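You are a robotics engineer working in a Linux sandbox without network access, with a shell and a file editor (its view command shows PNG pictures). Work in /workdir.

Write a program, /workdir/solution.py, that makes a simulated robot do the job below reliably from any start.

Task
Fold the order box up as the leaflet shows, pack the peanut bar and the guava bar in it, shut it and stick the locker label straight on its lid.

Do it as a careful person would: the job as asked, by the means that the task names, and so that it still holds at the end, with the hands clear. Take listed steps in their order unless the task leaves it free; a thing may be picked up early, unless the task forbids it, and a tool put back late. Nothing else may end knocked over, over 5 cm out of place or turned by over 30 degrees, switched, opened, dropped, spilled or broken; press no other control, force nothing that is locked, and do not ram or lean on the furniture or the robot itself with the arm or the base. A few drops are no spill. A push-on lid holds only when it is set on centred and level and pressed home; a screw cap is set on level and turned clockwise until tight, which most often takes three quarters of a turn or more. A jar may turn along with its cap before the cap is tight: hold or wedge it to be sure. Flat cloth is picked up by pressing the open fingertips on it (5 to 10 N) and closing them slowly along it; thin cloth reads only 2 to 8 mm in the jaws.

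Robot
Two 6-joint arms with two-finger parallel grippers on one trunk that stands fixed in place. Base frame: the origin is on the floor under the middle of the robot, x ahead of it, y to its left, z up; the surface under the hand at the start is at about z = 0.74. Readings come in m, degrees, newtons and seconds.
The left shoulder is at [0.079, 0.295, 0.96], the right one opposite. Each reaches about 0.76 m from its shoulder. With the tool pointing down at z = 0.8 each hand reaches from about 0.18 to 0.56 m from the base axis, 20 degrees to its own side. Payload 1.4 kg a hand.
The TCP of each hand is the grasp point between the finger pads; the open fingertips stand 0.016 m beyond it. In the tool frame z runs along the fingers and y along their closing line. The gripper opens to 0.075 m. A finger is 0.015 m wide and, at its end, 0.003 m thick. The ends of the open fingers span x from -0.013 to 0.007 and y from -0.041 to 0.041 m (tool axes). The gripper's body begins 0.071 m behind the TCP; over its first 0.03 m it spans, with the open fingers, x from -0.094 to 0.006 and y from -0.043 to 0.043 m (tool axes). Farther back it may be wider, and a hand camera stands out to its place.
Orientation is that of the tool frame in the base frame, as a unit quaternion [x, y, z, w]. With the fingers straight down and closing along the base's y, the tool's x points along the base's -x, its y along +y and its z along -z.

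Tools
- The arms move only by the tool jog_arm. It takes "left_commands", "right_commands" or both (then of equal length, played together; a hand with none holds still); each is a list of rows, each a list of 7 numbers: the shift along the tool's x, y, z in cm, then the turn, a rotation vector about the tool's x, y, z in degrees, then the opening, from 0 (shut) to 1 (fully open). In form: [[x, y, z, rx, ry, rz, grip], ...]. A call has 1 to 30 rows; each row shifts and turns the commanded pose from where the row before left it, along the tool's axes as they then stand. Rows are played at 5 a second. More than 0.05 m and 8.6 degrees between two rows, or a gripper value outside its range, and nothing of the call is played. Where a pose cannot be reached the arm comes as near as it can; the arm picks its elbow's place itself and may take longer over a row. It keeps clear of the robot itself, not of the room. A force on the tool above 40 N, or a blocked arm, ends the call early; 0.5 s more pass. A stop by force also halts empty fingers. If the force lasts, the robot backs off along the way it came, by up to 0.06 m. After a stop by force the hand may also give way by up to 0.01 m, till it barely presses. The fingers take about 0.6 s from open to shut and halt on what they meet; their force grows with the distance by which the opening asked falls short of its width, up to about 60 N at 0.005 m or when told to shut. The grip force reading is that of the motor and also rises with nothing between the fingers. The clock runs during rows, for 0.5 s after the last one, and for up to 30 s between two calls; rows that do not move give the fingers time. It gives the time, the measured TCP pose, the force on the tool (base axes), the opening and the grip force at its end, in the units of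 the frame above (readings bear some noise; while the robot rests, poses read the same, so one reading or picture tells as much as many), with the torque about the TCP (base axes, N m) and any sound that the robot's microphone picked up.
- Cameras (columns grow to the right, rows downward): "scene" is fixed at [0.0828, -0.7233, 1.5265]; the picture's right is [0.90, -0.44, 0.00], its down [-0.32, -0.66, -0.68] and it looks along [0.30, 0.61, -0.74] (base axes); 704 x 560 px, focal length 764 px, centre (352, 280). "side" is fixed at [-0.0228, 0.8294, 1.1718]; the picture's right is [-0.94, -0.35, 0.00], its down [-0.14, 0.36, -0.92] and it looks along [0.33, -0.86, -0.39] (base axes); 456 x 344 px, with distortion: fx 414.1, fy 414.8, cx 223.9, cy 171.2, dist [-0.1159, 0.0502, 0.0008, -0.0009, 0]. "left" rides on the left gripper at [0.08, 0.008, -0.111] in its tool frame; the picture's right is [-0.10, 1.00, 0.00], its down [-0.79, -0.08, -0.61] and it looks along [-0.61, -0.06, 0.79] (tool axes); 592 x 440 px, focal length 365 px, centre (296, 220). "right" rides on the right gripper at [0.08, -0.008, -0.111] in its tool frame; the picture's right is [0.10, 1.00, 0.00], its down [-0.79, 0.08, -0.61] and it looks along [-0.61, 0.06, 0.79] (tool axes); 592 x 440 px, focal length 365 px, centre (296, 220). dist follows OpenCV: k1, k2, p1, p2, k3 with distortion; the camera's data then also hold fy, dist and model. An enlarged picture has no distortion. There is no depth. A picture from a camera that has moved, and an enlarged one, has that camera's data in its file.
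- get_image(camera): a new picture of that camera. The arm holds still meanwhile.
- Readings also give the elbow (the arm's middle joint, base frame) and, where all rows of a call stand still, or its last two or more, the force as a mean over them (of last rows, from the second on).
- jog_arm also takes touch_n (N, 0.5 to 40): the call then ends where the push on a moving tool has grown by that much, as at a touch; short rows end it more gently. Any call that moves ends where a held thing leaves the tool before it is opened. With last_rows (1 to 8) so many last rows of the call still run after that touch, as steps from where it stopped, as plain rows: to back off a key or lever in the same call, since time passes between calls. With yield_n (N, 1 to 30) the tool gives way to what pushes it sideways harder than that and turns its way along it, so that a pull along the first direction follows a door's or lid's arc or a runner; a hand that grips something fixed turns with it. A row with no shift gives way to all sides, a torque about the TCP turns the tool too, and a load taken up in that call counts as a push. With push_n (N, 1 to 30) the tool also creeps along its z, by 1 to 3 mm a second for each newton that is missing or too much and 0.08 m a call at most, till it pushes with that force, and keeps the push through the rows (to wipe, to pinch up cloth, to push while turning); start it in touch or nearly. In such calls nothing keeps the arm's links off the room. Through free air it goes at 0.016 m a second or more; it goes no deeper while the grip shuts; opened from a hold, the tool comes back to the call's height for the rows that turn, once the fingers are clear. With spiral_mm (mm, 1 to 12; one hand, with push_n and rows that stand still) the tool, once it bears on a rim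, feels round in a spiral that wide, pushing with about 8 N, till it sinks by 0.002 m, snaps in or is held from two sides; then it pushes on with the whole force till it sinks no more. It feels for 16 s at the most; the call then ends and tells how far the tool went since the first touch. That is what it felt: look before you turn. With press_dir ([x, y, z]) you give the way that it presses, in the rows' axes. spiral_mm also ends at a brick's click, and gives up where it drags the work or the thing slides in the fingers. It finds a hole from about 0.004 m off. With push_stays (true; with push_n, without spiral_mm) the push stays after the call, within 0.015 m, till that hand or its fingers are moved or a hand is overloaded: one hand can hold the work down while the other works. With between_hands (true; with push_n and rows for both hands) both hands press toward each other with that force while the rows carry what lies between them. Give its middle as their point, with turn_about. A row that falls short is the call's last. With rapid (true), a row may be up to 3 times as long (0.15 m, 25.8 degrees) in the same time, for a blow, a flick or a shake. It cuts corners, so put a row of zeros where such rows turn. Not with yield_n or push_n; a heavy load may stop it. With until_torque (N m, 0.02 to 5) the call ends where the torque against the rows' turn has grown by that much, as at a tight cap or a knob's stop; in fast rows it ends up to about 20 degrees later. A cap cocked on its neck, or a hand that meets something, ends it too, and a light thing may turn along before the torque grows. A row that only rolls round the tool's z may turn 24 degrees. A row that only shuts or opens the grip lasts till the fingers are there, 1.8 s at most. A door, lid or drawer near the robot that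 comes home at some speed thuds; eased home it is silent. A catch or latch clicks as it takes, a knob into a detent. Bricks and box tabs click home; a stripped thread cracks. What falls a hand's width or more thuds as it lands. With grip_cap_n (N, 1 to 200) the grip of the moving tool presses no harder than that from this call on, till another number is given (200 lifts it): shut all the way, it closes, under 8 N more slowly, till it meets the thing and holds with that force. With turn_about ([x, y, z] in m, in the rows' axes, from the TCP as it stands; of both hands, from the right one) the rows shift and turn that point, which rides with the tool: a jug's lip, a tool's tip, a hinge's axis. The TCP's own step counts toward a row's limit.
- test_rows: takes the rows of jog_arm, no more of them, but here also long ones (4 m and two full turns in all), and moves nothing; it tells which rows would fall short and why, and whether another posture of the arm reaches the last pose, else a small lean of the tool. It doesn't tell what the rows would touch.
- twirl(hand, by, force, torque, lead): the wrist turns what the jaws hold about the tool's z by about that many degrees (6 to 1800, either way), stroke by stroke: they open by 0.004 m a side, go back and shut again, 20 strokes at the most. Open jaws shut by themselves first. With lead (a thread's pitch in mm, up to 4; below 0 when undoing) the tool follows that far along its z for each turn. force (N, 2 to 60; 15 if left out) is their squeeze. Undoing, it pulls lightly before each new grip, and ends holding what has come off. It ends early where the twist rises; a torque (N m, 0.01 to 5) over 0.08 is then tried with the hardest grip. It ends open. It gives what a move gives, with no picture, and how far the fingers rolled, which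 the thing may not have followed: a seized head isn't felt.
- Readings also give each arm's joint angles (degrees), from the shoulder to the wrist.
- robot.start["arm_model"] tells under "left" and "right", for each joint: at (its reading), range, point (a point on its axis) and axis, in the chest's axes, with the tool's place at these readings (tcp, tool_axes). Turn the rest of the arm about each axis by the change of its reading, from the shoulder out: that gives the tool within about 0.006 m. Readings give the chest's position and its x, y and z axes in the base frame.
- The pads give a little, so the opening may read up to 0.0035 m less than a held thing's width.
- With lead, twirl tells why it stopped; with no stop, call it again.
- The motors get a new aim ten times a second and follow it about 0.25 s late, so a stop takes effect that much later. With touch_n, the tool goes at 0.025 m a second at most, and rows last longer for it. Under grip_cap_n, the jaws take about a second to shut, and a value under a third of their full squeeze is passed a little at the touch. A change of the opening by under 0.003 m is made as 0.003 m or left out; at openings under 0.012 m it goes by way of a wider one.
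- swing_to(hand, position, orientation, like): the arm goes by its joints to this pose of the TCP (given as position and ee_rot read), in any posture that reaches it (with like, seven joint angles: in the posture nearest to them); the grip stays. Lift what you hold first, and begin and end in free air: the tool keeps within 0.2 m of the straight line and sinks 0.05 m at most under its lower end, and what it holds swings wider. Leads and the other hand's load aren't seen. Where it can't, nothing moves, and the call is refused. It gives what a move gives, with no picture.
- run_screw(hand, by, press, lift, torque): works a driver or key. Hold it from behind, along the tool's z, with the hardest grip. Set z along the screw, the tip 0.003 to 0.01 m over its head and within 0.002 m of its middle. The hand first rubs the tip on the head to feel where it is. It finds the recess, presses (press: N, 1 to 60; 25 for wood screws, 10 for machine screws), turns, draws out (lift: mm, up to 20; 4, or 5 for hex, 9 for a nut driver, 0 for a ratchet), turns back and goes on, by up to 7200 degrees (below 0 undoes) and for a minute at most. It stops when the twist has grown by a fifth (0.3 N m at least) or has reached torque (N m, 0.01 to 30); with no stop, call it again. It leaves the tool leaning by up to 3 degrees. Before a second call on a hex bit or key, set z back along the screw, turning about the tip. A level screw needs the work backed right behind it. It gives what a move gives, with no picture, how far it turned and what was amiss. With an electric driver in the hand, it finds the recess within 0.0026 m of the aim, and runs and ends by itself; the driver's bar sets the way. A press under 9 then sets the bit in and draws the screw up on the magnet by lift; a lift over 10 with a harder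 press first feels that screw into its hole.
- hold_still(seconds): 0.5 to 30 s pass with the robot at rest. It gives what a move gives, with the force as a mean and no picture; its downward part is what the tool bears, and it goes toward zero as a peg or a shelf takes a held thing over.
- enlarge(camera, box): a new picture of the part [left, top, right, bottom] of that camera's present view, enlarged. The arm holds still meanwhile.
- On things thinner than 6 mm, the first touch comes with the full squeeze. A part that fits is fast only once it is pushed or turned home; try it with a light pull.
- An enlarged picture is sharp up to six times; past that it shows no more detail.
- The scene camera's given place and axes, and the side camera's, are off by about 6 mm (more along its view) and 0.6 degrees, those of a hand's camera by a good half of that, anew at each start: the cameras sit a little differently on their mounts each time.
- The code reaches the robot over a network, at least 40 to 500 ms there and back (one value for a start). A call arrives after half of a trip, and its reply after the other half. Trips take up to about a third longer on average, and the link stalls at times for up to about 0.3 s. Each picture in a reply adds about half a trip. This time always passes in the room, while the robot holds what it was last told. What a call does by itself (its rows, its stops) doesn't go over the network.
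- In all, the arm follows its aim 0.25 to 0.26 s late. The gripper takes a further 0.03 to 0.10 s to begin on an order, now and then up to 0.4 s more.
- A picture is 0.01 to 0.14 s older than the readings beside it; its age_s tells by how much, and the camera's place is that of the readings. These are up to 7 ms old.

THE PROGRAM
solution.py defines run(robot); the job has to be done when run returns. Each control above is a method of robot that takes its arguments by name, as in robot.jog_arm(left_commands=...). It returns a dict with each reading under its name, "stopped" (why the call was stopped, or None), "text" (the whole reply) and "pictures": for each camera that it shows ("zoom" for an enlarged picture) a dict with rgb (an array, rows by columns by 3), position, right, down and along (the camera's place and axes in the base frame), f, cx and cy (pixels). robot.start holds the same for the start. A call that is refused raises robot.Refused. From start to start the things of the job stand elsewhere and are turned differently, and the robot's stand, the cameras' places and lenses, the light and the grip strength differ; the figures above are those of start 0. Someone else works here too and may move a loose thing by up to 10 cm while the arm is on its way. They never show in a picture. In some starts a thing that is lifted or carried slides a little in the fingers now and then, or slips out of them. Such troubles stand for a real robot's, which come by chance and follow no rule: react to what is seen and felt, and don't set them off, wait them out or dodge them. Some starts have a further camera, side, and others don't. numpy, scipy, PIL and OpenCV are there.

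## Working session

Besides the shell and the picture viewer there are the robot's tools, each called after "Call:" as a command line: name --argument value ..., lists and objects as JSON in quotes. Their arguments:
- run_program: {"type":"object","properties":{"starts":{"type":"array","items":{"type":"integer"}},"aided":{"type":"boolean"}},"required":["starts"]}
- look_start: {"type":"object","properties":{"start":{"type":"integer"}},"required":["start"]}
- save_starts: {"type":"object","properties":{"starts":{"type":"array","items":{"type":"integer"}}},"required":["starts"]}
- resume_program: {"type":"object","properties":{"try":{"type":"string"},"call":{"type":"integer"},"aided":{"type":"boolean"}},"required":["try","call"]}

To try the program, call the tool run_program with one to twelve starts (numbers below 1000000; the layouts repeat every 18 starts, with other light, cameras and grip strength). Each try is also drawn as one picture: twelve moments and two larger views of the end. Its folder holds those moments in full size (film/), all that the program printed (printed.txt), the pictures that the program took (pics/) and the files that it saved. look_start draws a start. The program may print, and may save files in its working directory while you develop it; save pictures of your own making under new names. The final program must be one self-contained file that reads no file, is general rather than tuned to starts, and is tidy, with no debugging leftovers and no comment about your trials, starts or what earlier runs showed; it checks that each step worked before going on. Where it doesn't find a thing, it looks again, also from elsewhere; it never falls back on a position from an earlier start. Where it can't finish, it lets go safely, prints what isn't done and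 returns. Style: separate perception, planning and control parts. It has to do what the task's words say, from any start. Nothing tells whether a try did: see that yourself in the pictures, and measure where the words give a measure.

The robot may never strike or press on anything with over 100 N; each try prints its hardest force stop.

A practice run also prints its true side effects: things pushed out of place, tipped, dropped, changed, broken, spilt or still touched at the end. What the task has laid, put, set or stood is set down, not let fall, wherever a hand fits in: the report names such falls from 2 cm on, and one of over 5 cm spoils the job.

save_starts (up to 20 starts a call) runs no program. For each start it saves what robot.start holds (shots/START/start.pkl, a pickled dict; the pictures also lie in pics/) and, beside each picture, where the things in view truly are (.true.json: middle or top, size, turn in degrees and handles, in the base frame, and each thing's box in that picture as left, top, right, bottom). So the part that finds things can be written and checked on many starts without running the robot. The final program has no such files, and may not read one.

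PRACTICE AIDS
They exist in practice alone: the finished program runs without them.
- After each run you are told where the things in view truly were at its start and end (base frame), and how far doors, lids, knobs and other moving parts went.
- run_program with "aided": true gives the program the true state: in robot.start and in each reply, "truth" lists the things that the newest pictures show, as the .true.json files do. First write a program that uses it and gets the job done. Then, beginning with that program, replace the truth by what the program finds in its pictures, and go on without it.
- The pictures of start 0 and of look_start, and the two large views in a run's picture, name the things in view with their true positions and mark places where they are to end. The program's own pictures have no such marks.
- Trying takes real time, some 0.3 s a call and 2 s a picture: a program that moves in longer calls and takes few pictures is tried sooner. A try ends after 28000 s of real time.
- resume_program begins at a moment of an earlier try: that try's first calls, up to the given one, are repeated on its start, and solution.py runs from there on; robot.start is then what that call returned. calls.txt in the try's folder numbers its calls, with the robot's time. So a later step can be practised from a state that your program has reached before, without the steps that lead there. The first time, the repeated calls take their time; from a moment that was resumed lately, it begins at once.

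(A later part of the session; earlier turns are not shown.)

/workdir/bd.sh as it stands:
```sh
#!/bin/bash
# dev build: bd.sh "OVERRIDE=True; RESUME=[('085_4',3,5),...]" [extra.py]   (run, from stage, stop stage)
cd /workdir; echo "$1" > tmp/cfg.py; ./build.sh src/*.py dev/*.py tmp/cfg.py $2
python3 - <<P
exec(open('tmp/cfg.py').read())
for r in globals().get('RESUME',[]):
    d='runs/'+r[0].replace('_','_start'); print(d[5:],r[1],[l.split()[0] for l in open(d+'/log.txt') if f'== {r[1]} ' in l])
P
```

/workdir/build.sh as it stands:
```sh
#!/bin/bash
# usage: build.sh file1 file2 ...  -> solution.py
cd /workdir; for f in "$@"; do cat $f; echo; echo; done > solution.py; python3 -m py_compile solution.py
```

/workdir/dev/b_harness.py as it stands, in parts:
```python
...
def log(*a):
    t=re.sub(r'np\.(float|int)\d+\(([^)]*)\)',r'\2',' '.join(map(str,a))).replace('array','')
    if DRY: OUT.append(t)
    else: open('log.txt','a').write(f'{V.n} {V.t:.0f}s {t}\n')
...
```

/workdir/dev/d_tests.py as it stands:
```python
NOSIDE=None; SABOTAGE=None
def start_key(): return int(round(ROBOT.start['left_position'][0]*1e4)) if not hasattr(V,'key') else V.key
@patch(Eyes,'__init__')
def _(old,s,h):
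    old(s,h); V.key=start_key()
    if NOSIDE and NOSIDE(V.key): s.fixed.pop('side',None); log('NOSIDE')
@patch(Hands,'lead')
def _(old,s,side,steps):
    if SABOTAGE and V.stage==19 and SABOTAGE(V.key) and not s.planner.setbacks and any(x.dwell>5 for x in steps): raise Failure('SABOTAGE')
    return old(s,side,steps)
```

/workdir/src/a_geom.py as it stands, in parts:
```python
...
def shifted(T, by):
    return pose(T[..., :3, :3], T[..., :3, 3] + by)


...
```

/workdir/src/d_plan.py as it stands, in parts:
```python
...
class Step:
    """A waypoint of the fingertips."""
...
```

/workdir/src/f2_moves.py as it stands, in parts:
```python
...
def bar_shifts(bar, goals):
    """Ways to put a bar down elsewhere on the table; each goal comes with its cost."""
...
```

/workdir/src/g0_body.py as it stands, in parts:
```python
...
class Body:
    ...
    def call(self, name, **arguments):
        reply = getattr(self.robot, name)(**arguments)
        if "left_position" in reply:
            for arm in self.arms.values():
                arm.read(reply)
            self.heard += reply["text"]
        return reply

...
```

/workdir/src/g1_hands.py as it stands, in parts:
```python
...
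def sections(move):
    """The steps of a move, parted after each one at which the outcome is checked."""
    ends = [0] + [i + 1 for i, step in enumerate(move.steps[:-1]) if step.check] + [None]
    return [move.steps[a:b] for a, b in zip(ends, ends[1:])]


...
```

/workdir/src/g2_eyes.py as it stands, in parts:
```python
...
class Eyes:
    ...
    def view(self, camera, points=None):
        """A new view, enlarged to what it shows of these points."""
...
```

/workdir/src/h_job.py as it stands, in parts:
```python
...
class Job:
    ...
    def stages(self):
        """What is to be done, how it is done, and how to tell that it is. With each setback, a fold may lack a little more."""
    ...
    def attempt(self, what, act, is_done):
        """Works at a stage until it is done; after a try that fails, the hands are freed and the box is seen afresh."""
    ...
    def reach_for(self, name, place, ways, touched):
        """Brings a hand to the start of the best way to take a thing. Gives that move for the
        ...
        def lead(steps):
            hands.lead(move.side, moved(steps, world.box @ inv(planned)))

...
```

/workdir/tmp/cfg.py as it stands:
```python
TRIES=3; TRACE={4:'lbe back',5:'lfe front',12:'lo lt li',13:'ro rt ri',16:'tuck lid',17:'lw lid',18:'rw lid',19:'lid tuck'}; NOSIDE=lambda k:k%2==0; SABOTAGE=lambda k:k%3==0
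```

```bash
cd /workdir
grep -l NOSIDE runs/104_*/log.txt | sed 's/.*start//; s/\/.*//' | tr '\n' ' '; echo; grep -l SABOT runs/104_*/log.txt | sed 's/.*start//; s/\/.*//' | tr '\n' ' '; echo; python3 sm.py 104 | cut -c1-420; python3 sm.py 104 1 1 103 106 | cut -c1-1500
```

```text
101 102 91 94 96 
105 91 93 
S90: **12@396 the box can't be held there; **15@589 the guava bar slipped out of the fingers; DONE; FINAL label 1,2,57 yaw 3 tilt 2 lw=96; 1417s real 2027 cpu 109 pics 439
S91: **19@769 SABOTAGE; **20@841 a move fell short; **20@874 a move fell short; **20@907 a move fell short; **20@907 EXC FellShort('a move fell short') [('attempt', 2497), ('lay_label', 2806), ('bring_label', 2791), ('held_strip', 2392), ('travel', 2110), ('_travel', 2123), ('follow', 1986), ('_play', 2018)]; FINAL label 87,-235,-2 yaw -9 tilt 180 lw=95 rw=95; 1448s real 2023 cpu 102 pics 409
S93: **15@650 the guava bar isn't in the fingers; **19@859 SABOTAGE; **19@895 the tuck flap isn't bent far enough; DONE; FINAL label 4,-1,57 yaw -0 tilt 3 lw=96; 1715s real 2410 cpu 110 pics 510
S94: **16@681 EXC; 1363s real 1788 cpu 104 pics 315
S96: DONE; FINAL label -0,-2,57 yaw 0 tilt 3 lw=97; 1297s real 1901 cpu 98 pics 370
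S97: **19@872 the lid doesn't come down; DONE; FINAL label -2,-1,57 yaw -3 tilt 2 lw=94 rw=96; 1455s real 2153 cpu 124 pics 521
S101: DONE; FINAL label -0,-3,57 yaw 0 tilt 2 lw=94; 1337s real 1887 cpu 89 pics 365
S102: **1@95 the finger slipped off the front edge; DONE; FINAL label -2,-0,57 yaw -1 tilt 2 lw=94 rw=95; 1355s real 1920 cpu 103 pics 378
S103: DONE; FINAL label -1,-1,57 yaw 1 tilt 2 lw=93 rw=97; 1450s real 2034 cpu 102 pics 439
S104: DONE; FINAL label -1,-1,57 yaw -2 tilt 3 lw=96 rw=95; 1520s real 2149 cpu 87 pics 437
S105: **19@794 SABOTAGE; **19@832 the tuck flap isn't bent far enough; **19@868 the tuck flap isn't bent far enough; **19@868 EXC; 1282s real 1858 cpu 101 pics 450
S106: **1@136 a move fell short; **1@159 a move fell short; **1@170 the box can't be held there; **1@170 EXC; 257s real 383 cpu 62 pics 88
S103: [1]; #61 bar_shifts L c0.9; spot left peanut bar 321,205,33.2 E1.5,1.2,-0.5 z-1; spot scene peanut bar 406,363,0.8 E-0.5,1.2,0.2 z0; box 397,-124,-23.2; #78 bar_shifts L c1.2; spot left guava bar 549,92,-20.4 E0.0,3.1,0.0 z-5; regain left -6,3,-6; spot scene guava bar None; spot side guava bar 545,261,-1.6 E-0.7,2.1,-1.2 z0; #100 slide_blank L c0.5; #100 beside R c0.6; box 400,-73,-13.1; #110 slide_blank L c0.5; #110 beside R c0.6; box 402,-21,-3.0; #120 first_folds L c3.5 ARM:15@25; TILT8 bottom=8; TILT34 bottom=34 front=51; box 374,26,-1.3 bottom=0 front=46? back=29?; DONE; FINAL label -1,-1,57 yaw 1 tilt 2 lw=93 rw=97; 1450s real 2034 cpu 102 pics 439
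S106: [1]; #68 bar_shifts L c1.3; spot left peanut bar 284,290,-56.2 E2.3,0.7,-0.8 z-2; spot scene peanut bar 378,461,0.4 E4.2,0.0,-0.2 z1; box 245,22,26.6; #86 bar_shifts L c0.3; spot left guava bar 424,337,-40.2 E1.3,0.7,-0.7 z-2; spot scene guava bar 437,339,0.8 E3.3,0.1,0.2 z1; #103 slide_blank L c1.0; #103 beside R c0.6; box 303,-43,-0.3; #113 slide_blank L c0.5; #113 beside R c0.7; box 321,-10,-20.0; #123 first_folds L c2.3; left hand out of reach, approached as far as the arm can: ro; regain left -1,0,10; regain right 0,-4,-6; **1@136 a move fell short; #147 first_folds L c3.3; left hand out of reach, approached as far as the arm can: ro; regain left -2,0,8; regain right -1,-2,-7; **1@159 a move fell short; why 14 right (50, -1) step 21 60,44,-24,66,-21,-11 own 32 21; why 14 right (70, -1) step 21 61,50,-34,71,-21,-10 own 32 21; **1@170 the box can't be held there; **1@170 EXC; 257s real 383 cpu 62 pics 88
```

```bash
cd /workdir && grep -E '^1 (8[6-9]|9[0-9]) ' runs/104_start106/trace.txt | cut -c1-100; sed -n '86,100p' runs/104_start106/calls.txt | tr '\n' ';'; echo; grep -E '^1 (7[89]|8[0-9]|9[0-5]) |^15 ' runs/104_start103/trace.txt | cut -c1-100; ls runs/104_start106 | grep -v ck_; cat runs/104_start106/printed.txt | head
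```

```text
1 89 r8 |L 297,207,25 e-2,-0,-0 p0,0,0 f0,-0,-0 F0,0,3 o74
1 90 r6 |L 298,207,-1 e-1,-0,-1 p0,0,0 f0,-0,0 F1,0,3 o74
1 91 r4 |L 299,208,-2 e-0,1,-2 p0,0,0 f-0,-0,1 F-0,-1,1 o44
1 92 r2 |L 302,206,18 e3,1,2 p0,0,0 f-0,-0,-1 F3,-0,-5 o44
1 94 r6 |L 308,203,-2 e-5,1,-5 p0,0,0 f0,-0,2 F-2,-0,2 o44
1 95 r4 |L 308,202,-2 e-5,1,-5 p0,0,0 f0,-0,2 F0,0,1 o75
1 96 r1 |L 308,202,-2 e-5,1,-5 p0,0,0 f0,-0,2 F1,0,2 o75
1 97 r7 |L 314,200,55 e1,1,2 p0,0,0 f-0,-0,-1 F-0,0,-4 o75
86 115.8 s enlarge;87 119.0 s jog_arm;88 119.1 s enlarge;89 121.5 s jog_arm;90 123.3 s jog_arm;91 126.8 s jog_arm;92 128.3 s jog_arm;93 130.7 s jog_arm;94 132.4 s jog_arm;95 134.0 s jog_arm;96 134.8 s jog_arm;97 136.8 s jog_arm;98 140.5 s jog_arm;99 140.5 s enlarge;100 140.7 s enlarge;
1 81 r8 |L 44,258,21 e0,-0,-3 p0,0,0 f-0,-0,1 F-12,5,1 o75
1 82 r5 |L 51,258,-1 e1,-1,-0 p0,0,0 f-0,-0,0 F-13,5,2 o75
1 83 r4 |L 56,258,0 e5,-2,1 p0,0,0 f-0,-0,-0 F-12,4,2 o45
1 84 r2 |L 49,261,14 e0,2,-0 p0,0,0 f0,-0,-0 F2,-1,-4 o45
1 88 r7 |L -15,414,1 e-9,-2,-4 p0,0,0 f1,0,1 F-5,1,4 o45
1 89 r4 |L -9,415,1 e-3,-3,-4 p0,0,0 f-0,0,1 F-5,1,3 o75
1 90 r1 |L -9,415,1 e-3,-3,-4 p0,0,0 f-0,0,1 F-5,0,3 o75
1 91 r8 |L -3,418,58 e3,-3,4 p0,0,0 f0,0,-1 F0,0,-5 o75
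15 641 r8 |L 148,228,25 e-1,-1,-1 p0,0,0 f0,0,0 F-8,0,2 o73
15 642 r6 |L 161,227,4 e-0,-2,-0 p0,0,0 f-0,0,0 F-8,-0,3 o73
15 643 r4 |L 164,229,5 e2,1,1 p0,0,0 f-0,0,0 F-8,-0,3 o45
15 644 r2 |L 160,229,18 e-2,0,-1 p0,0,0 f0,0,0 F-1,-0,-6 o45
15 652 r3 |L -12,31,71 e-5,4,-4 p0,0,0 f0,-0,1 F-1,-1,2 o45
15 653 r2 |L -9,28,72 e-2,1,-3 p0,0,0 f-0,-0,1 F-1,0,-2 o45
15 654 r2 |L -2,23,78 e5,-4,3 p0,0,0 f0,-0,-1 F-1,0,-5 o45
15 655 r14 |L 1,33,9 e-3,1,0 p0,0,0 f1,-0,-1 F-4,1,3 o45
15 656 r4 |L 3,32,9 e-1,0,0 p0,0,0 f1,0,-1 F-3,2,3 o60
15 657 r1 |L 3,32,9 e-1,0,0 p0,0,0 f1,0,-1 F-4,2,3 o60
15 658 r12 |L -9,19,93 e2,-3,4 p0,0,0 f1,-0,-2 F1,2,-3 o60
calls.txt
film
film.png
log.txt
looks.pkl
pics
printed.txt
solution.py
trace.txt
```

```bash
cd /workdir && for d in runs/103_* runs/104_*; do echo -n "${d#runs/}: "; grep -E '^(1|14|15) ' $d/trace.txt | awk '{s=$1; o=$NF; if (o ~ /^o(4[0-9]|5[0-3])$/ && $3=="r4") printf "%s:%s ", s, o}'; echo; done | grep ':o'
```

```text
103_start72: 1:o50 1:o50 1:o49 
103_start74: 1:o50 1:o49 14:o50 15:o47 
103_start77: 1:o50 14:o50 15:o49 
103_start79: 1:o50 1:o50 
103_start80: 1:o50 14:o50 15:o50 
103_start81: 1:o50 1:o50 14:o50 15:o50 
103_start82: 1:o50 1:o50 1:o50 14:o50 15:o50 15:o50 
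103_start85: 1:o50 1:o47 
103_start87: 1:o52 
103_start89: 1:o49 1:o52 14:o50 15:o49 
104_start101: 14:o50 15:o50 
104_start102: 14:o50 15:o49 
104_start103: 1:o50 1:o45 14:o50 15:o45 
104_start104: 14:o51 15:o46 
104_start105: 1:o51 14:o51 15:o49 
104_start106: 1:o50 1:o44 
104_start90: 1:o50 14:o50 15:o49 15:o49 15:o49 
104_start91: 1:o50 1:o50 14:o50 15:o47 
104_start93: 14:o50 15:o50 15:o49 
104_start94: 1:o49 14:o50 15:o49 
104_start96: 1:o50 14:o50 15:o49 
104_start97: 1:o50 1:o49 14:o50 15:o49 
```

```bash
cd /workdir && cat > exp/e60.py <<'E'
def main(job):
    job.attempt(*job.stages()[0]); V.stage=1; w,h=job.world,job.hands; b=h.body; name='guava bar'
    ways=lambda bar: bar_shifts(bar,[(0,bar)])
    move,w.bars[name]=job.reach_for(name,w.bars[name],ways,[name]); taking,laying=sections(move); side=move.side; a=h.arms[side]
    h.lead(side,taking[:3])
    def g(ops,cap=None):
        r=b.call('jog_arm',**{side+'_commands':[[0.]*6+[o/75] for o in ops]},**({'grip_cap_n':cap} if cap else {})); a.aimed_opening=ops[-1]/1000
        return '%.1f/%.1fN/%.1fs'%(r[side+'_opening']*1e3,r[side+'_finger_force'],r['t']%100)
    def lift():
        h.lead(side,[Step(shifted(taking[2].tip,.025*Z),a.aimed_opening)]); job.eyes.view(side); z=V.truth[name]['centre'][2]; t=V.truth[name]['tilt']
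        h.lead(side,[Step(taking[2].tip,a.aimed_opening,pace=.004)]); return 'lift %.0f t%d o%.1f'%((z-.748)*1e3,t,a.opening*1e3)
    for tag,seq in (('cap2',[([0]*4,2)]),('2then4',[([0]*4,2),([0]*2,4)]),('ramp3',[([58]*2,3),([55,55,52,52,49,49,46,46],3)]),('cap3',[([0]*4,3)]),('ramp5',[([58]*2,5),([55,55,52,52,49,49,46,46],5)]),('cap4',[([0]*4,4)]),('cap5',[([0]*4,5)])):
        o=[]
        for k in range(3):
            o.append(' '.join(g(*s) for s in seq)+(' '+lift() if k==0 else '')); g([75]*4); g([75],200)
        log('X',tag,' | '.join(o))
E
./bd.sh "TRIES=3" exp/e60.py; python3 sm.py 104 16 16 94 | cut -c1-600; grep -E '^16 ' runs/104_start94/trace.txt | grep '||' | cut -c1-130; grep -E '^16 ' runs/104_start96/trace.txt | grep '||' | cut -c1-130; for d in runs/104_*; do echo -n "${d#runs/104_start}: "; grep -E '^16 .* dwell' $d/trace.txt | sed -E 's/.*dwell \|(.) ([^ ]*) .*\|\|/\1 \2/' | tr '\n' ';'; echo; done
```

```text
S94: [16]; #605 tuck_folds L c0.3; front=87?; box 415,28,-11.3 lid=21? tuck=17; #626 tuck_folds R c1.9 lid:-1@9; front=90; box 452,18,-10.8; BOXTO 384,30,0.0; #648 box_returns L c0.7 tuck:2@0; box 384,31,-1.8 front=87?; #662 tuck_folds L c2.8 lid:-4@9; front=89; box 416,31,-5.9 lid=25?; **16@681 EXC; 1363s real 1788 cpu 104 pics 315
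16 611 r23 |L 22,11,118 e-8,12,-26 p2,-0,-6 f1,0,-3 F-2,-0,-4 o32 || lid=43 tuck=18 B32.3,-3.0,-9.2
16 613 dwell |L 22,12,117 e-8,12,-27 p2,-0,-6 f1,0,-2 F-2,-1,-4 o32 || lid=43 tuck=18 B32.3,-3.0,-9.2
16 615 r20 |L -11,23,200 e0,-2,-0 p0,0,0 f-1,1,-0 F5,-3,-3 o20 || lid=23 tuck=18 B31.7,-2.9,-8.7
16 633 r24 |R 28,-7,124 e-2,-7,-19 p2,-0,-6 f-0,-0,-2 F0,-1,-3 o32 || lid=41 tuck=21 B37.8,-10.4,0.5
16 635 dwell |R 27,-7,122 e-3,-7,-21 p2,-0,-6 f0,-0,-1 F-2,-1,-3 o32 || lid=41 tuck=21 B37.8,-10.4,0.5
16 637 r21 |R -17,-13,202 e0,-0,1 p0,0,0 f1,0,0 F4,6,-3 o20 || lid=25 tuck=20 B37.9,-10.6,0.4
16 669 r25 |L 22,28,122 e-7,8,-21 p2,-0,-6 f0,0,-2 F-2,-0,-3 o32 || lid=42 tuck=20 B31.4,0.1,-4.1
16 671 dwell |L 21,28,120 e-8,9,-23 p2,-0,-6 f0,0,-2 F-2,0,-3 o32 || lid=42 tuck=20 B31.4,0.1,-4.1
16 673 r20 |L -17,32,201 e0,-1,0 p0,0,0 f-2,1,-1 F5,-4,-3 o20 || lid=25 tuck=19 B31.3,0.1,-4.1
16 599 r23 |R 38,-40,158 e7,0,14 p2,0,-6 f1,0,-6 F-2,0,2 o32 || lid=-1 tuck=84
16 601 dwell |R 37,-40,154 e6,-0,10 p2,0,-6 f1,-0,-5 F-2,0,2 o32 || lid=-1 tuck=94
16 603 r20 |R -8,-64,201 e2,1,1 p0,0,0 f-2,-1,0 F4,5,-3 o20 || lid=1 tuck=52
16 616 r16 |L 29,-2,139 e-2,-2,-5 p2,0,-6 f1,1,-4 F-1,-0,-1 o33 || lid=-2 tuck=122
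16 618 dwell |L 28,-1,137 e-3,-1,-6 p2,0,-6 f1,1,-3 F-3,-1,-1 o33 || lid=-2 tuck=125
16 620 r20 |L -14,11,203 e1,-2,1 p0,0,0 f-2,1,1 F4,-3,-2 o20 || lid=-1 tuck=72
101: R 32,1,142 lid=-2 tuck=120;
102: L 37,-1,155 lid=-1 tuck=96;L 26,-2,136 lid=-2 tuck=127;
103: L 33,17,148 lid=-2 tuck=112;
104: L 40,0,161 lid=-2 tuck=75 B-3.9,0.4,0.1;L 28,1,141 lid=-2 tuck=121;
105: L 37,-0,153 lid=5 tuck=60;L 28,0,139 lid=-2 tuck=123;
106: 
90: R 32,-1,138 lid=-2 tuck=130;
91: R 38,-0,151 lid=-2 tuck=103;
93: R 36,-43,149 lid=-1 tuck=107;
94: L 22,12,117 lid=43 tuck=18 B32.3,-3.0,-9.2;R 27,-7,122 lid=41 tuck=21 B37.8,-10.4,0.5;L 21,28,120 lid=42 tuck=20 B31.4,0.1,-4.1;
96: R 37,-40,154 lid=-1 tuck=94;L 28,-1,137 lid=-2 tuck=125;
97: L 30,-0,142 lid=-2 tuck=119;L 30,-1,140 lid=-2 tuck=122;
```

Call:
run_program --starts '[103,106]' --aided true

```text
start 103: the program ran to its end; ended at 263 s after 158 calls; force stops 0; side effects: ob guava broken; picture: runs/105_start103/film.png
truly, at the start (base frame, m): order box middle [0.394, -0.121, 0.741], turned -113.0 degrees; peanut bar middle [0.315, 0.206, 0.748], turned -56.0 degrees; order box inside top [0.398, -0.123, 0.743], turned -113.0 degrees; guava bar middle [0.545, 0.093, 0.748], turned -110.0 degrees; locker label middle [0.522, -0.417, 0.815], turned -103.0 degrees; order box right outer wall middle [0.346, -0.234, 0.741], turned to -0.0 degrees (shut 90.0, open 0.0); order box right wall top middle [0.334, -0.264, 0.741], turned to 0.0 degrees (shut 90.0, open 0.0); order box right front ear middle [0.272, -0.194, 0.741], turned to -0.0 degrees (shut 90.0, open 0.0); order box right inner wall middle [0.321, -0.293, 0.741], turned to 0.0 degrees (shut 90.0, open 0.0); order box left front ear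 middle [0.361, 0.017, 0.741], turned to -0.0 degrees (shut 90.0, open 0.0); order box right back ear middle [0.427, -0.26, 0.741], turned to 0.0 degrees (shut 90.0, open 0.0); order box front wall middle [0.316, -0.088, 0.741], turned to 0.0 degrees (shut 90.0, open 0.0); order box back wall middle [0.473, -0.155, 0.741], turned to -0.0 degrees (shut 90.0, open 0.0); order box left outer wall middle [0.442, -0.009, 0.741], turned to -0.0 degrees (shut 90.0, open 0.0); order box left wall top middle [0.454, 0.021, 0.741], turned to 0.0 degrees (shut 90.0, open 0.0); order box right lid wing middle [0.511, -0.283, 0.741], turned to 0.0 degrees (shut 90.0, open 0.0)
truly, at the end (base frame, m): order box middle [0.394, -0.121, 0.741], turned -113.0 degrees; peanut bar middle [0.315, 0.206, 0.748], turned -56.0 degrees; order box inside top [0.398, -0.123, 0.743], turned -113.0 degrees; guava bar middle [0.544, 0.108, 0.748], turned -110.0 degrees; locker label middle [0.522, -0.417, 0.815], turned -103.0 degrees; order box left inner wall middle [0.467, 0.051, 0.741], turned to 0.0 degrees (shut 90.0, open 0.0); order box left wall top middle [0.454, 0.021, 0.741], turned to 0.0 degrees (shut 90.0, open 0.0); order box left outer wall middle [0.442, -0.009, 0.741], turned to -0.0 degrees (shut 90.0, open 0.0); order box left back ear middle [0.516, -0.048, 0.741], turned to 0.0 degrees (shut 90.0, open 0.0); order box left lid wing middle [0.591, -0.093, 0.741], turned to 0.0 degrees (shut 90.0, open 0.0); order box left front ear middle [0.361, 0.017, 0.741], turned to -0.0 degrees (shut 90.0, open 0.0); order box right outer wall middle [0.346, -0.234, 0.741], turned to -0.0 degrees (shut 90.0, open 0.0); order box right back ear middle [0.427, -0.26, 0.741], turned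 to 0.0 degrees (shut 90.0, open 0.0); order box right wall top middle [0.334, -0.264, 0.741], turned to 0.0 degrees (shut 90.0, open 0.0); order box right inner wall middle [0.321, -0.293, 0.741], turned to 0.0 degrees (shut 90.0, open 0.0); order box right front ear middle [0.272, -0.194, 0.741], turned to -0.0 degrees (shut 90.0, open 0.0)
truly, parts that move: order box right outer wall turns from 90 (shut) to 0 (open) degrees: -0 at the start, -0 to -0 on the way, -0 at the end; order box right wall top turns from 90 (shut) to 0 (open) degrees: 0 at the start, 0 to 0 on the way, 0 at the end; order box right front ear turns from 90 (shut) to 0 (open) degrees: -0 at the start, -0 to -0 on the way, -0 at the end; order box right inner wall turns from 90 (shut) to 0 (open) degrees: 0 at the start, 0 to 0 on the way, 0 at the end; order box left front ear turns from 90 (shut) to 0 (open) degrees: -0 at the start, -0 to -0 on the way, -0 at the end; order box right back ear turns from 90 (shut) to 0 (open) degrees: 0 at the start, 0 to 0 on the way, 0 at the end; order box front wall turns from 90 (shut) to 0 (open) degrees: 0 at the start, 0 to 0 on the way, 0 at the end; order box back wall turns from 90 (shut) to 0 (open) degrees: -0 at the start, -0 to -0 on the way, -0 at the end

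start 106: the program ran to its end; ended at 232 s after 163 calls; force stops 0; side effects: ob guava broken; picture: runs/105_start106/film.png
truly, at the start (base frame, m): order box middle [0.251, 0.02, 0.741], turned -64.0 degrees; peanut bar middle [0.29, 0.287, 0.748], turned -146.0 degrees; order box inside top [0.254, 0.021, 0.743], turned -64.0 degrees; guava bar middle [0.431, 0.333, 0.748], turned -130.0 degrees; locker label middle [0.474, -0.346, 0.815], turned -51.0 degrees; order box right wall top middle [0.319, -0.119, 0.741], turned to 0.0 degrees (shut 90.0, open 0.0); order box right outer wall middle [0.305, -0.09, 0.741], turned to -0.0 degrees (shut 90.0, open 0.0); order box right inner wall middle [0.333, -0.148, 0.741], turned to 0.0 degrees (shut 90.0, open 0.0); order box right back ear middle [0.377, -0.046, 0.741], turned to 0.0 degrees (shut 90.0, open 0.0); order box right front ear middle [0.226, -0.121, 0.741], turned to -0.0 degrees (shut 90.0, open 0.0); order box left back ear middle [0.275, 0.16, 0.741], turned to 0.0 degrees (shut 90.0, open 0.0); order box left lid wing middle [0.357, 0.188, 0.741], turned to 0.0 degrees (shut 90.0, open 0.0); order box left outer wall middle [0.196, 0.129, 0.741], turned to -0.0 degrees (shut 90.0, open 0.0); order box back wall middle [0.327, 0.058, 0.741], turned to -0.0 degrees (shut 90.0, open 0.0); order box front wall middle [0.174, -0.018, 0.741], turned to 0.0 degrees (shut 90.0, open 0.0); order box left wall top middle [0.182, 0.158, 0.741], turned to 0.0 degrees (shut 90.0, open 0.0)
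truly, at the end (base frame, m): order box middle [0.251, 0.02, 0.741], turned -64.0 degrees; peanut bar middle [0.29, 0.287, 0.748], turned -146.0 degrees; order box inside top [0.254, 0.021, 0.743], turned -64.0 degrees; guava bar middle [0.43, 0.34, 0.748], turned -130.0 degrees; locker label middle [0.474, -0.346, 0.815], turned -51.0 degrees; order box left lid wing middle [0.357, 0.188, 0.741], turned to 0.0 degrees (shut 90.0, open 0.0); order box right front ear middle [0.226, -0.121, 0.741], turned to -0.0 degrees (shut 90.0, open 0.0); order box tuck flap middle [0.474, 0.131, 0.741], turned to -0.0 degrees (shut 90.0, open 0.0); order box right inner wall middle [0.333, -0.148, 0.741], turned to 0.0 degrees (shut 90.0, open 0.0); order box right wall top middle [0.319, -0.119, 0.741], turned to 0.0 degrees (shut 90.0, open 0.0); order box right outer wall middle [0.305, -0.09, 0.741], turned to -0.0 degrees (shut 90.0, open 0.0); order box left back ear middle [0.275, 0.16, 0.741], turned to 0.0 degrees (shut 90.0, open 0.0); order box lid middle [0.402, 0.095, 0.741], turned to -0.0 degrees (shut 90.0, open 0.0); order box front wall middle [0.174, -0.018, 0.741], turned to 0.0 degrees (shut 90.0, open 0.0); order box right back ear middle [0.377, -0.046, 0.741], turned to 0.0 degrees (shut 90.0, open 0.0); order box back wall middle [0.327, 0.058, 0.741], turned to -0.0 degrees (shut 90.0, open 0.0)
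truly, parts that move: order box right wall top turns from 90 (shut) to 0 (open) degrees: 0 at the start, 0 to 0 on the way, 0 at the end; order box right outer wall turns from 90 (shut) to 0 (open) degrees: -0 at the start, -0 to -0 on the way, -0 at the end; order box right inner wall turns from 90 (shut) to 0 (open) degrees: 0 at the start, 0 to 0 on the way, 0 at the end; order box right back ear turns from 90 (shut) to 0 (open) degrees: 0 at the start, 0 to 0 on the way, 0 at the end; order box right front ear turns from 90 (shut) to 0 (open) degrees: -0 at the start, -0 to -0 on the way, -0 at the end; order box left back ear turns from 90 (shut) to 0 (open) degrees: 0 at the start, 0 to 0 on the way, 0 at the end; order box left lid wing turns from 90 (shut) to 0 (open) degrees: 0 at the start, 0 to 0 on the way, 0 at the end; order box left outer wall turns from 90 (shut) to 0 (open) degrees: -0 at the start, -0 to -0 on the way, -0 at the end
```

```bash
cd /workdir && grep " X " runs/105_start*/log.txt; cat exp/e60.py; wc -l src/*.py
```

```text
runs/105_start103/log.txt:77 113s X cap2 45.6/18.8N/92.4s lift 21 t1 o45.1 | 46.2/2.8N/3.7s | 47.0/1.6N/9.9s
runs/105_start103/log.txt:92 140s X 2then4 46.7/2.1N/15.8s 44.6/6.5N/17.5s lift 25 t0 o44.6 | 46.4/2.2N/28.1s 46.2/3.3N/29.8s | 45.4/4.3N/35.9s 45.4/4.2N/37.1s
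runs/105_start103/log.txt:107 166s X ramp3 58.9/0.0N/41.8s 45.1/5.9N/44.7s lift 46 t2 o44.8 | 57.0/0.0N/54.2s 45.1/3.8N/56.6s | 57.0/0.1N/61.2s 46.2/1.4N/63.6s
runs/105_start103/log.txt:119 190s X cap3 45.6/3.1N/69.8s lift 28 t0 o45.6 | 45.4/3.7N/80.6s | 45.6/3.0N/86.9s
runs/105_start103/log.txt:134 216s X ramp5 57.0/0.1N/91.6s 44.3/6.5N/93.9s lift 32 t0 o44.3 | 57.0/0.0N/3.4s 46.2/1.7N/5.8s | 57.0/0.2N/10.9s 45.1/4.0N/13.3s
runs/105_start103/log.txt:146 239s X cap4 45.6/2.8N/19.6s lift 31 t0 o45.6 | 45.4/2.9N/30.5s | 45.6/2.9N/36.7s
runs/105_start103/log.txt:158 263s X cap5 44.8/5.1N/43.0s lift 30 t0 o44.8 | 43.7/7.0N/54.2s | 44.6/4.5N/60.5s
runs/105_start106/log.txt:82 98s X cap2 50.4/2.2N/81.6s lift 27 t0 o50.4 | 51.5/2.1N/90.5s | 51.0/1.5N/95.7s
runs/105_start106/log.txt:97 121s X 2then4 51.0/1.9N/1.1s 48.7/8.2N/2.1s lift 27 t0 o48.7 | 51.0/1.7N/10.8s 47.6/3.9N/12.3s | 48.4/3.3N/17.8s 48.4/3.3N/18.8s
runs/105_start106/log.txt:112 146s X ramp3 56.6/0.1N/23.0s 47.3/5.6N/26.1s lift 27 t1 o47.3 | 57.1/0.0N/33.8s 45.9/0.2N/36.5s | 56.8/0.0N/40.9s 45.9/0.8N/43.1s
runs/105_start106/log.txt:124 167s X cap3 42.6/7.0N/49.6s lift 26 t0 o42.6 | 44.2/2.3N/58.9s | 43.1/4.8N/64.7s
runs/105_start106/log.txt:139 190s X ramp5 57.1/0.0N/68.8s 45.9/0.2N/71.0s lift 0 t0 o45.9 | 56.8/0.0N/78.8s 45.9/0.6N/80.9s | 56.8/0.0N/85.3s 45.9/0.0N/87.5s
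runs/105_start106/log.txt:151 211s X cap4 43.1/4.6N/93.3s lift 26 t0 o43.1 | 43.1/4.6N/2.6s | 43.1/4.5N/8.4s
runs/105_start106/log.txt:163 232s X cap5 43.1/4.2N/14.1s lift 26 t0 o43.1 | 43.4/3.9N/23.6s | 42.3/7.0N/29.7s
def main(job):
    job.attempt(*job.stages()[0]); V.stage=1; w,h=job.world,job.hands; b=h.body; name='guava bar'
    ways=lambda bar: bar_shifts(bar,[(0,bar)])
    move,w.bars[name]=job.reach_for(name,w.bars[name],ways,[name]); taking,laying=sections(move); side=move.side; a=h.arms[side]
    h.lead(side,taking[:3])
    def g(ops,cap=None):
        r=b.call('jog_arm',**{side+'_commands':[[0.]*6+[o/75] for o in ops]},**({'grip_cap_n':cap} if cap else {})); a.aimed_opening=ops[-1]/1000
        return '%.1f/%.1fN/%.1fs'%(r[side+'_opening']*1e3,r[side+'_finger_force'],r['t']%100)
    def lift():
        h.lead(side,[Step(shifted(taking[2].tip,.025*Z),a.aimed_opening)]); job.eyes.view(side); z=V.truth[name]['centre'][2]; t=V.truth[name]['tilt']
        h.lead(side,[Step(taking[2].tip,a.aimed_opening,pace=.004)]); return 'lift %.0f t%d o%.1f'%((z-.748)*1e3,t,a.opening*1e3)
    for tag,seq in (('cap2',[([0]*4,2)]),('2then4',[([0]*4,2),([0]*2,4)]),('ramp3',[([58]*2,3),([55,55,52,52,49,49,46,46],3)]),('cap3',[([0]*4,3)]),('ramp5',[([58]*2,5),([55,55,52,52,49,49,46,46],5)]),('cap4',[([0]*4,4)]),('cap5',[([0]*4,5)])):
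        o=[]
        for k in range(3):
            o.append(' '.join(g(*s) for s in seq)+(' '+lift() if k==0 else '')); g([75]*4); g([75],200)
        log('X',tag,' | '.join(o))
   213 src/a_geom.py
    88 src/b_model.py
    72 src/c0_world.py
   247 src/c2_vision.py
   150 src/c3_things.py
    72 src/c4_armmodel.py
   272 src/d_plan.py
    16 src/f0_poses.py
   372 src/f1_moves.py
   225 src/f2_moves.py
   126 src/f3_places.py
   192 src/g0_body.py
   150 src/g1_hands.py
   199 src/g2_eyes.py
   417 src/h_job.py
  2811 total
```

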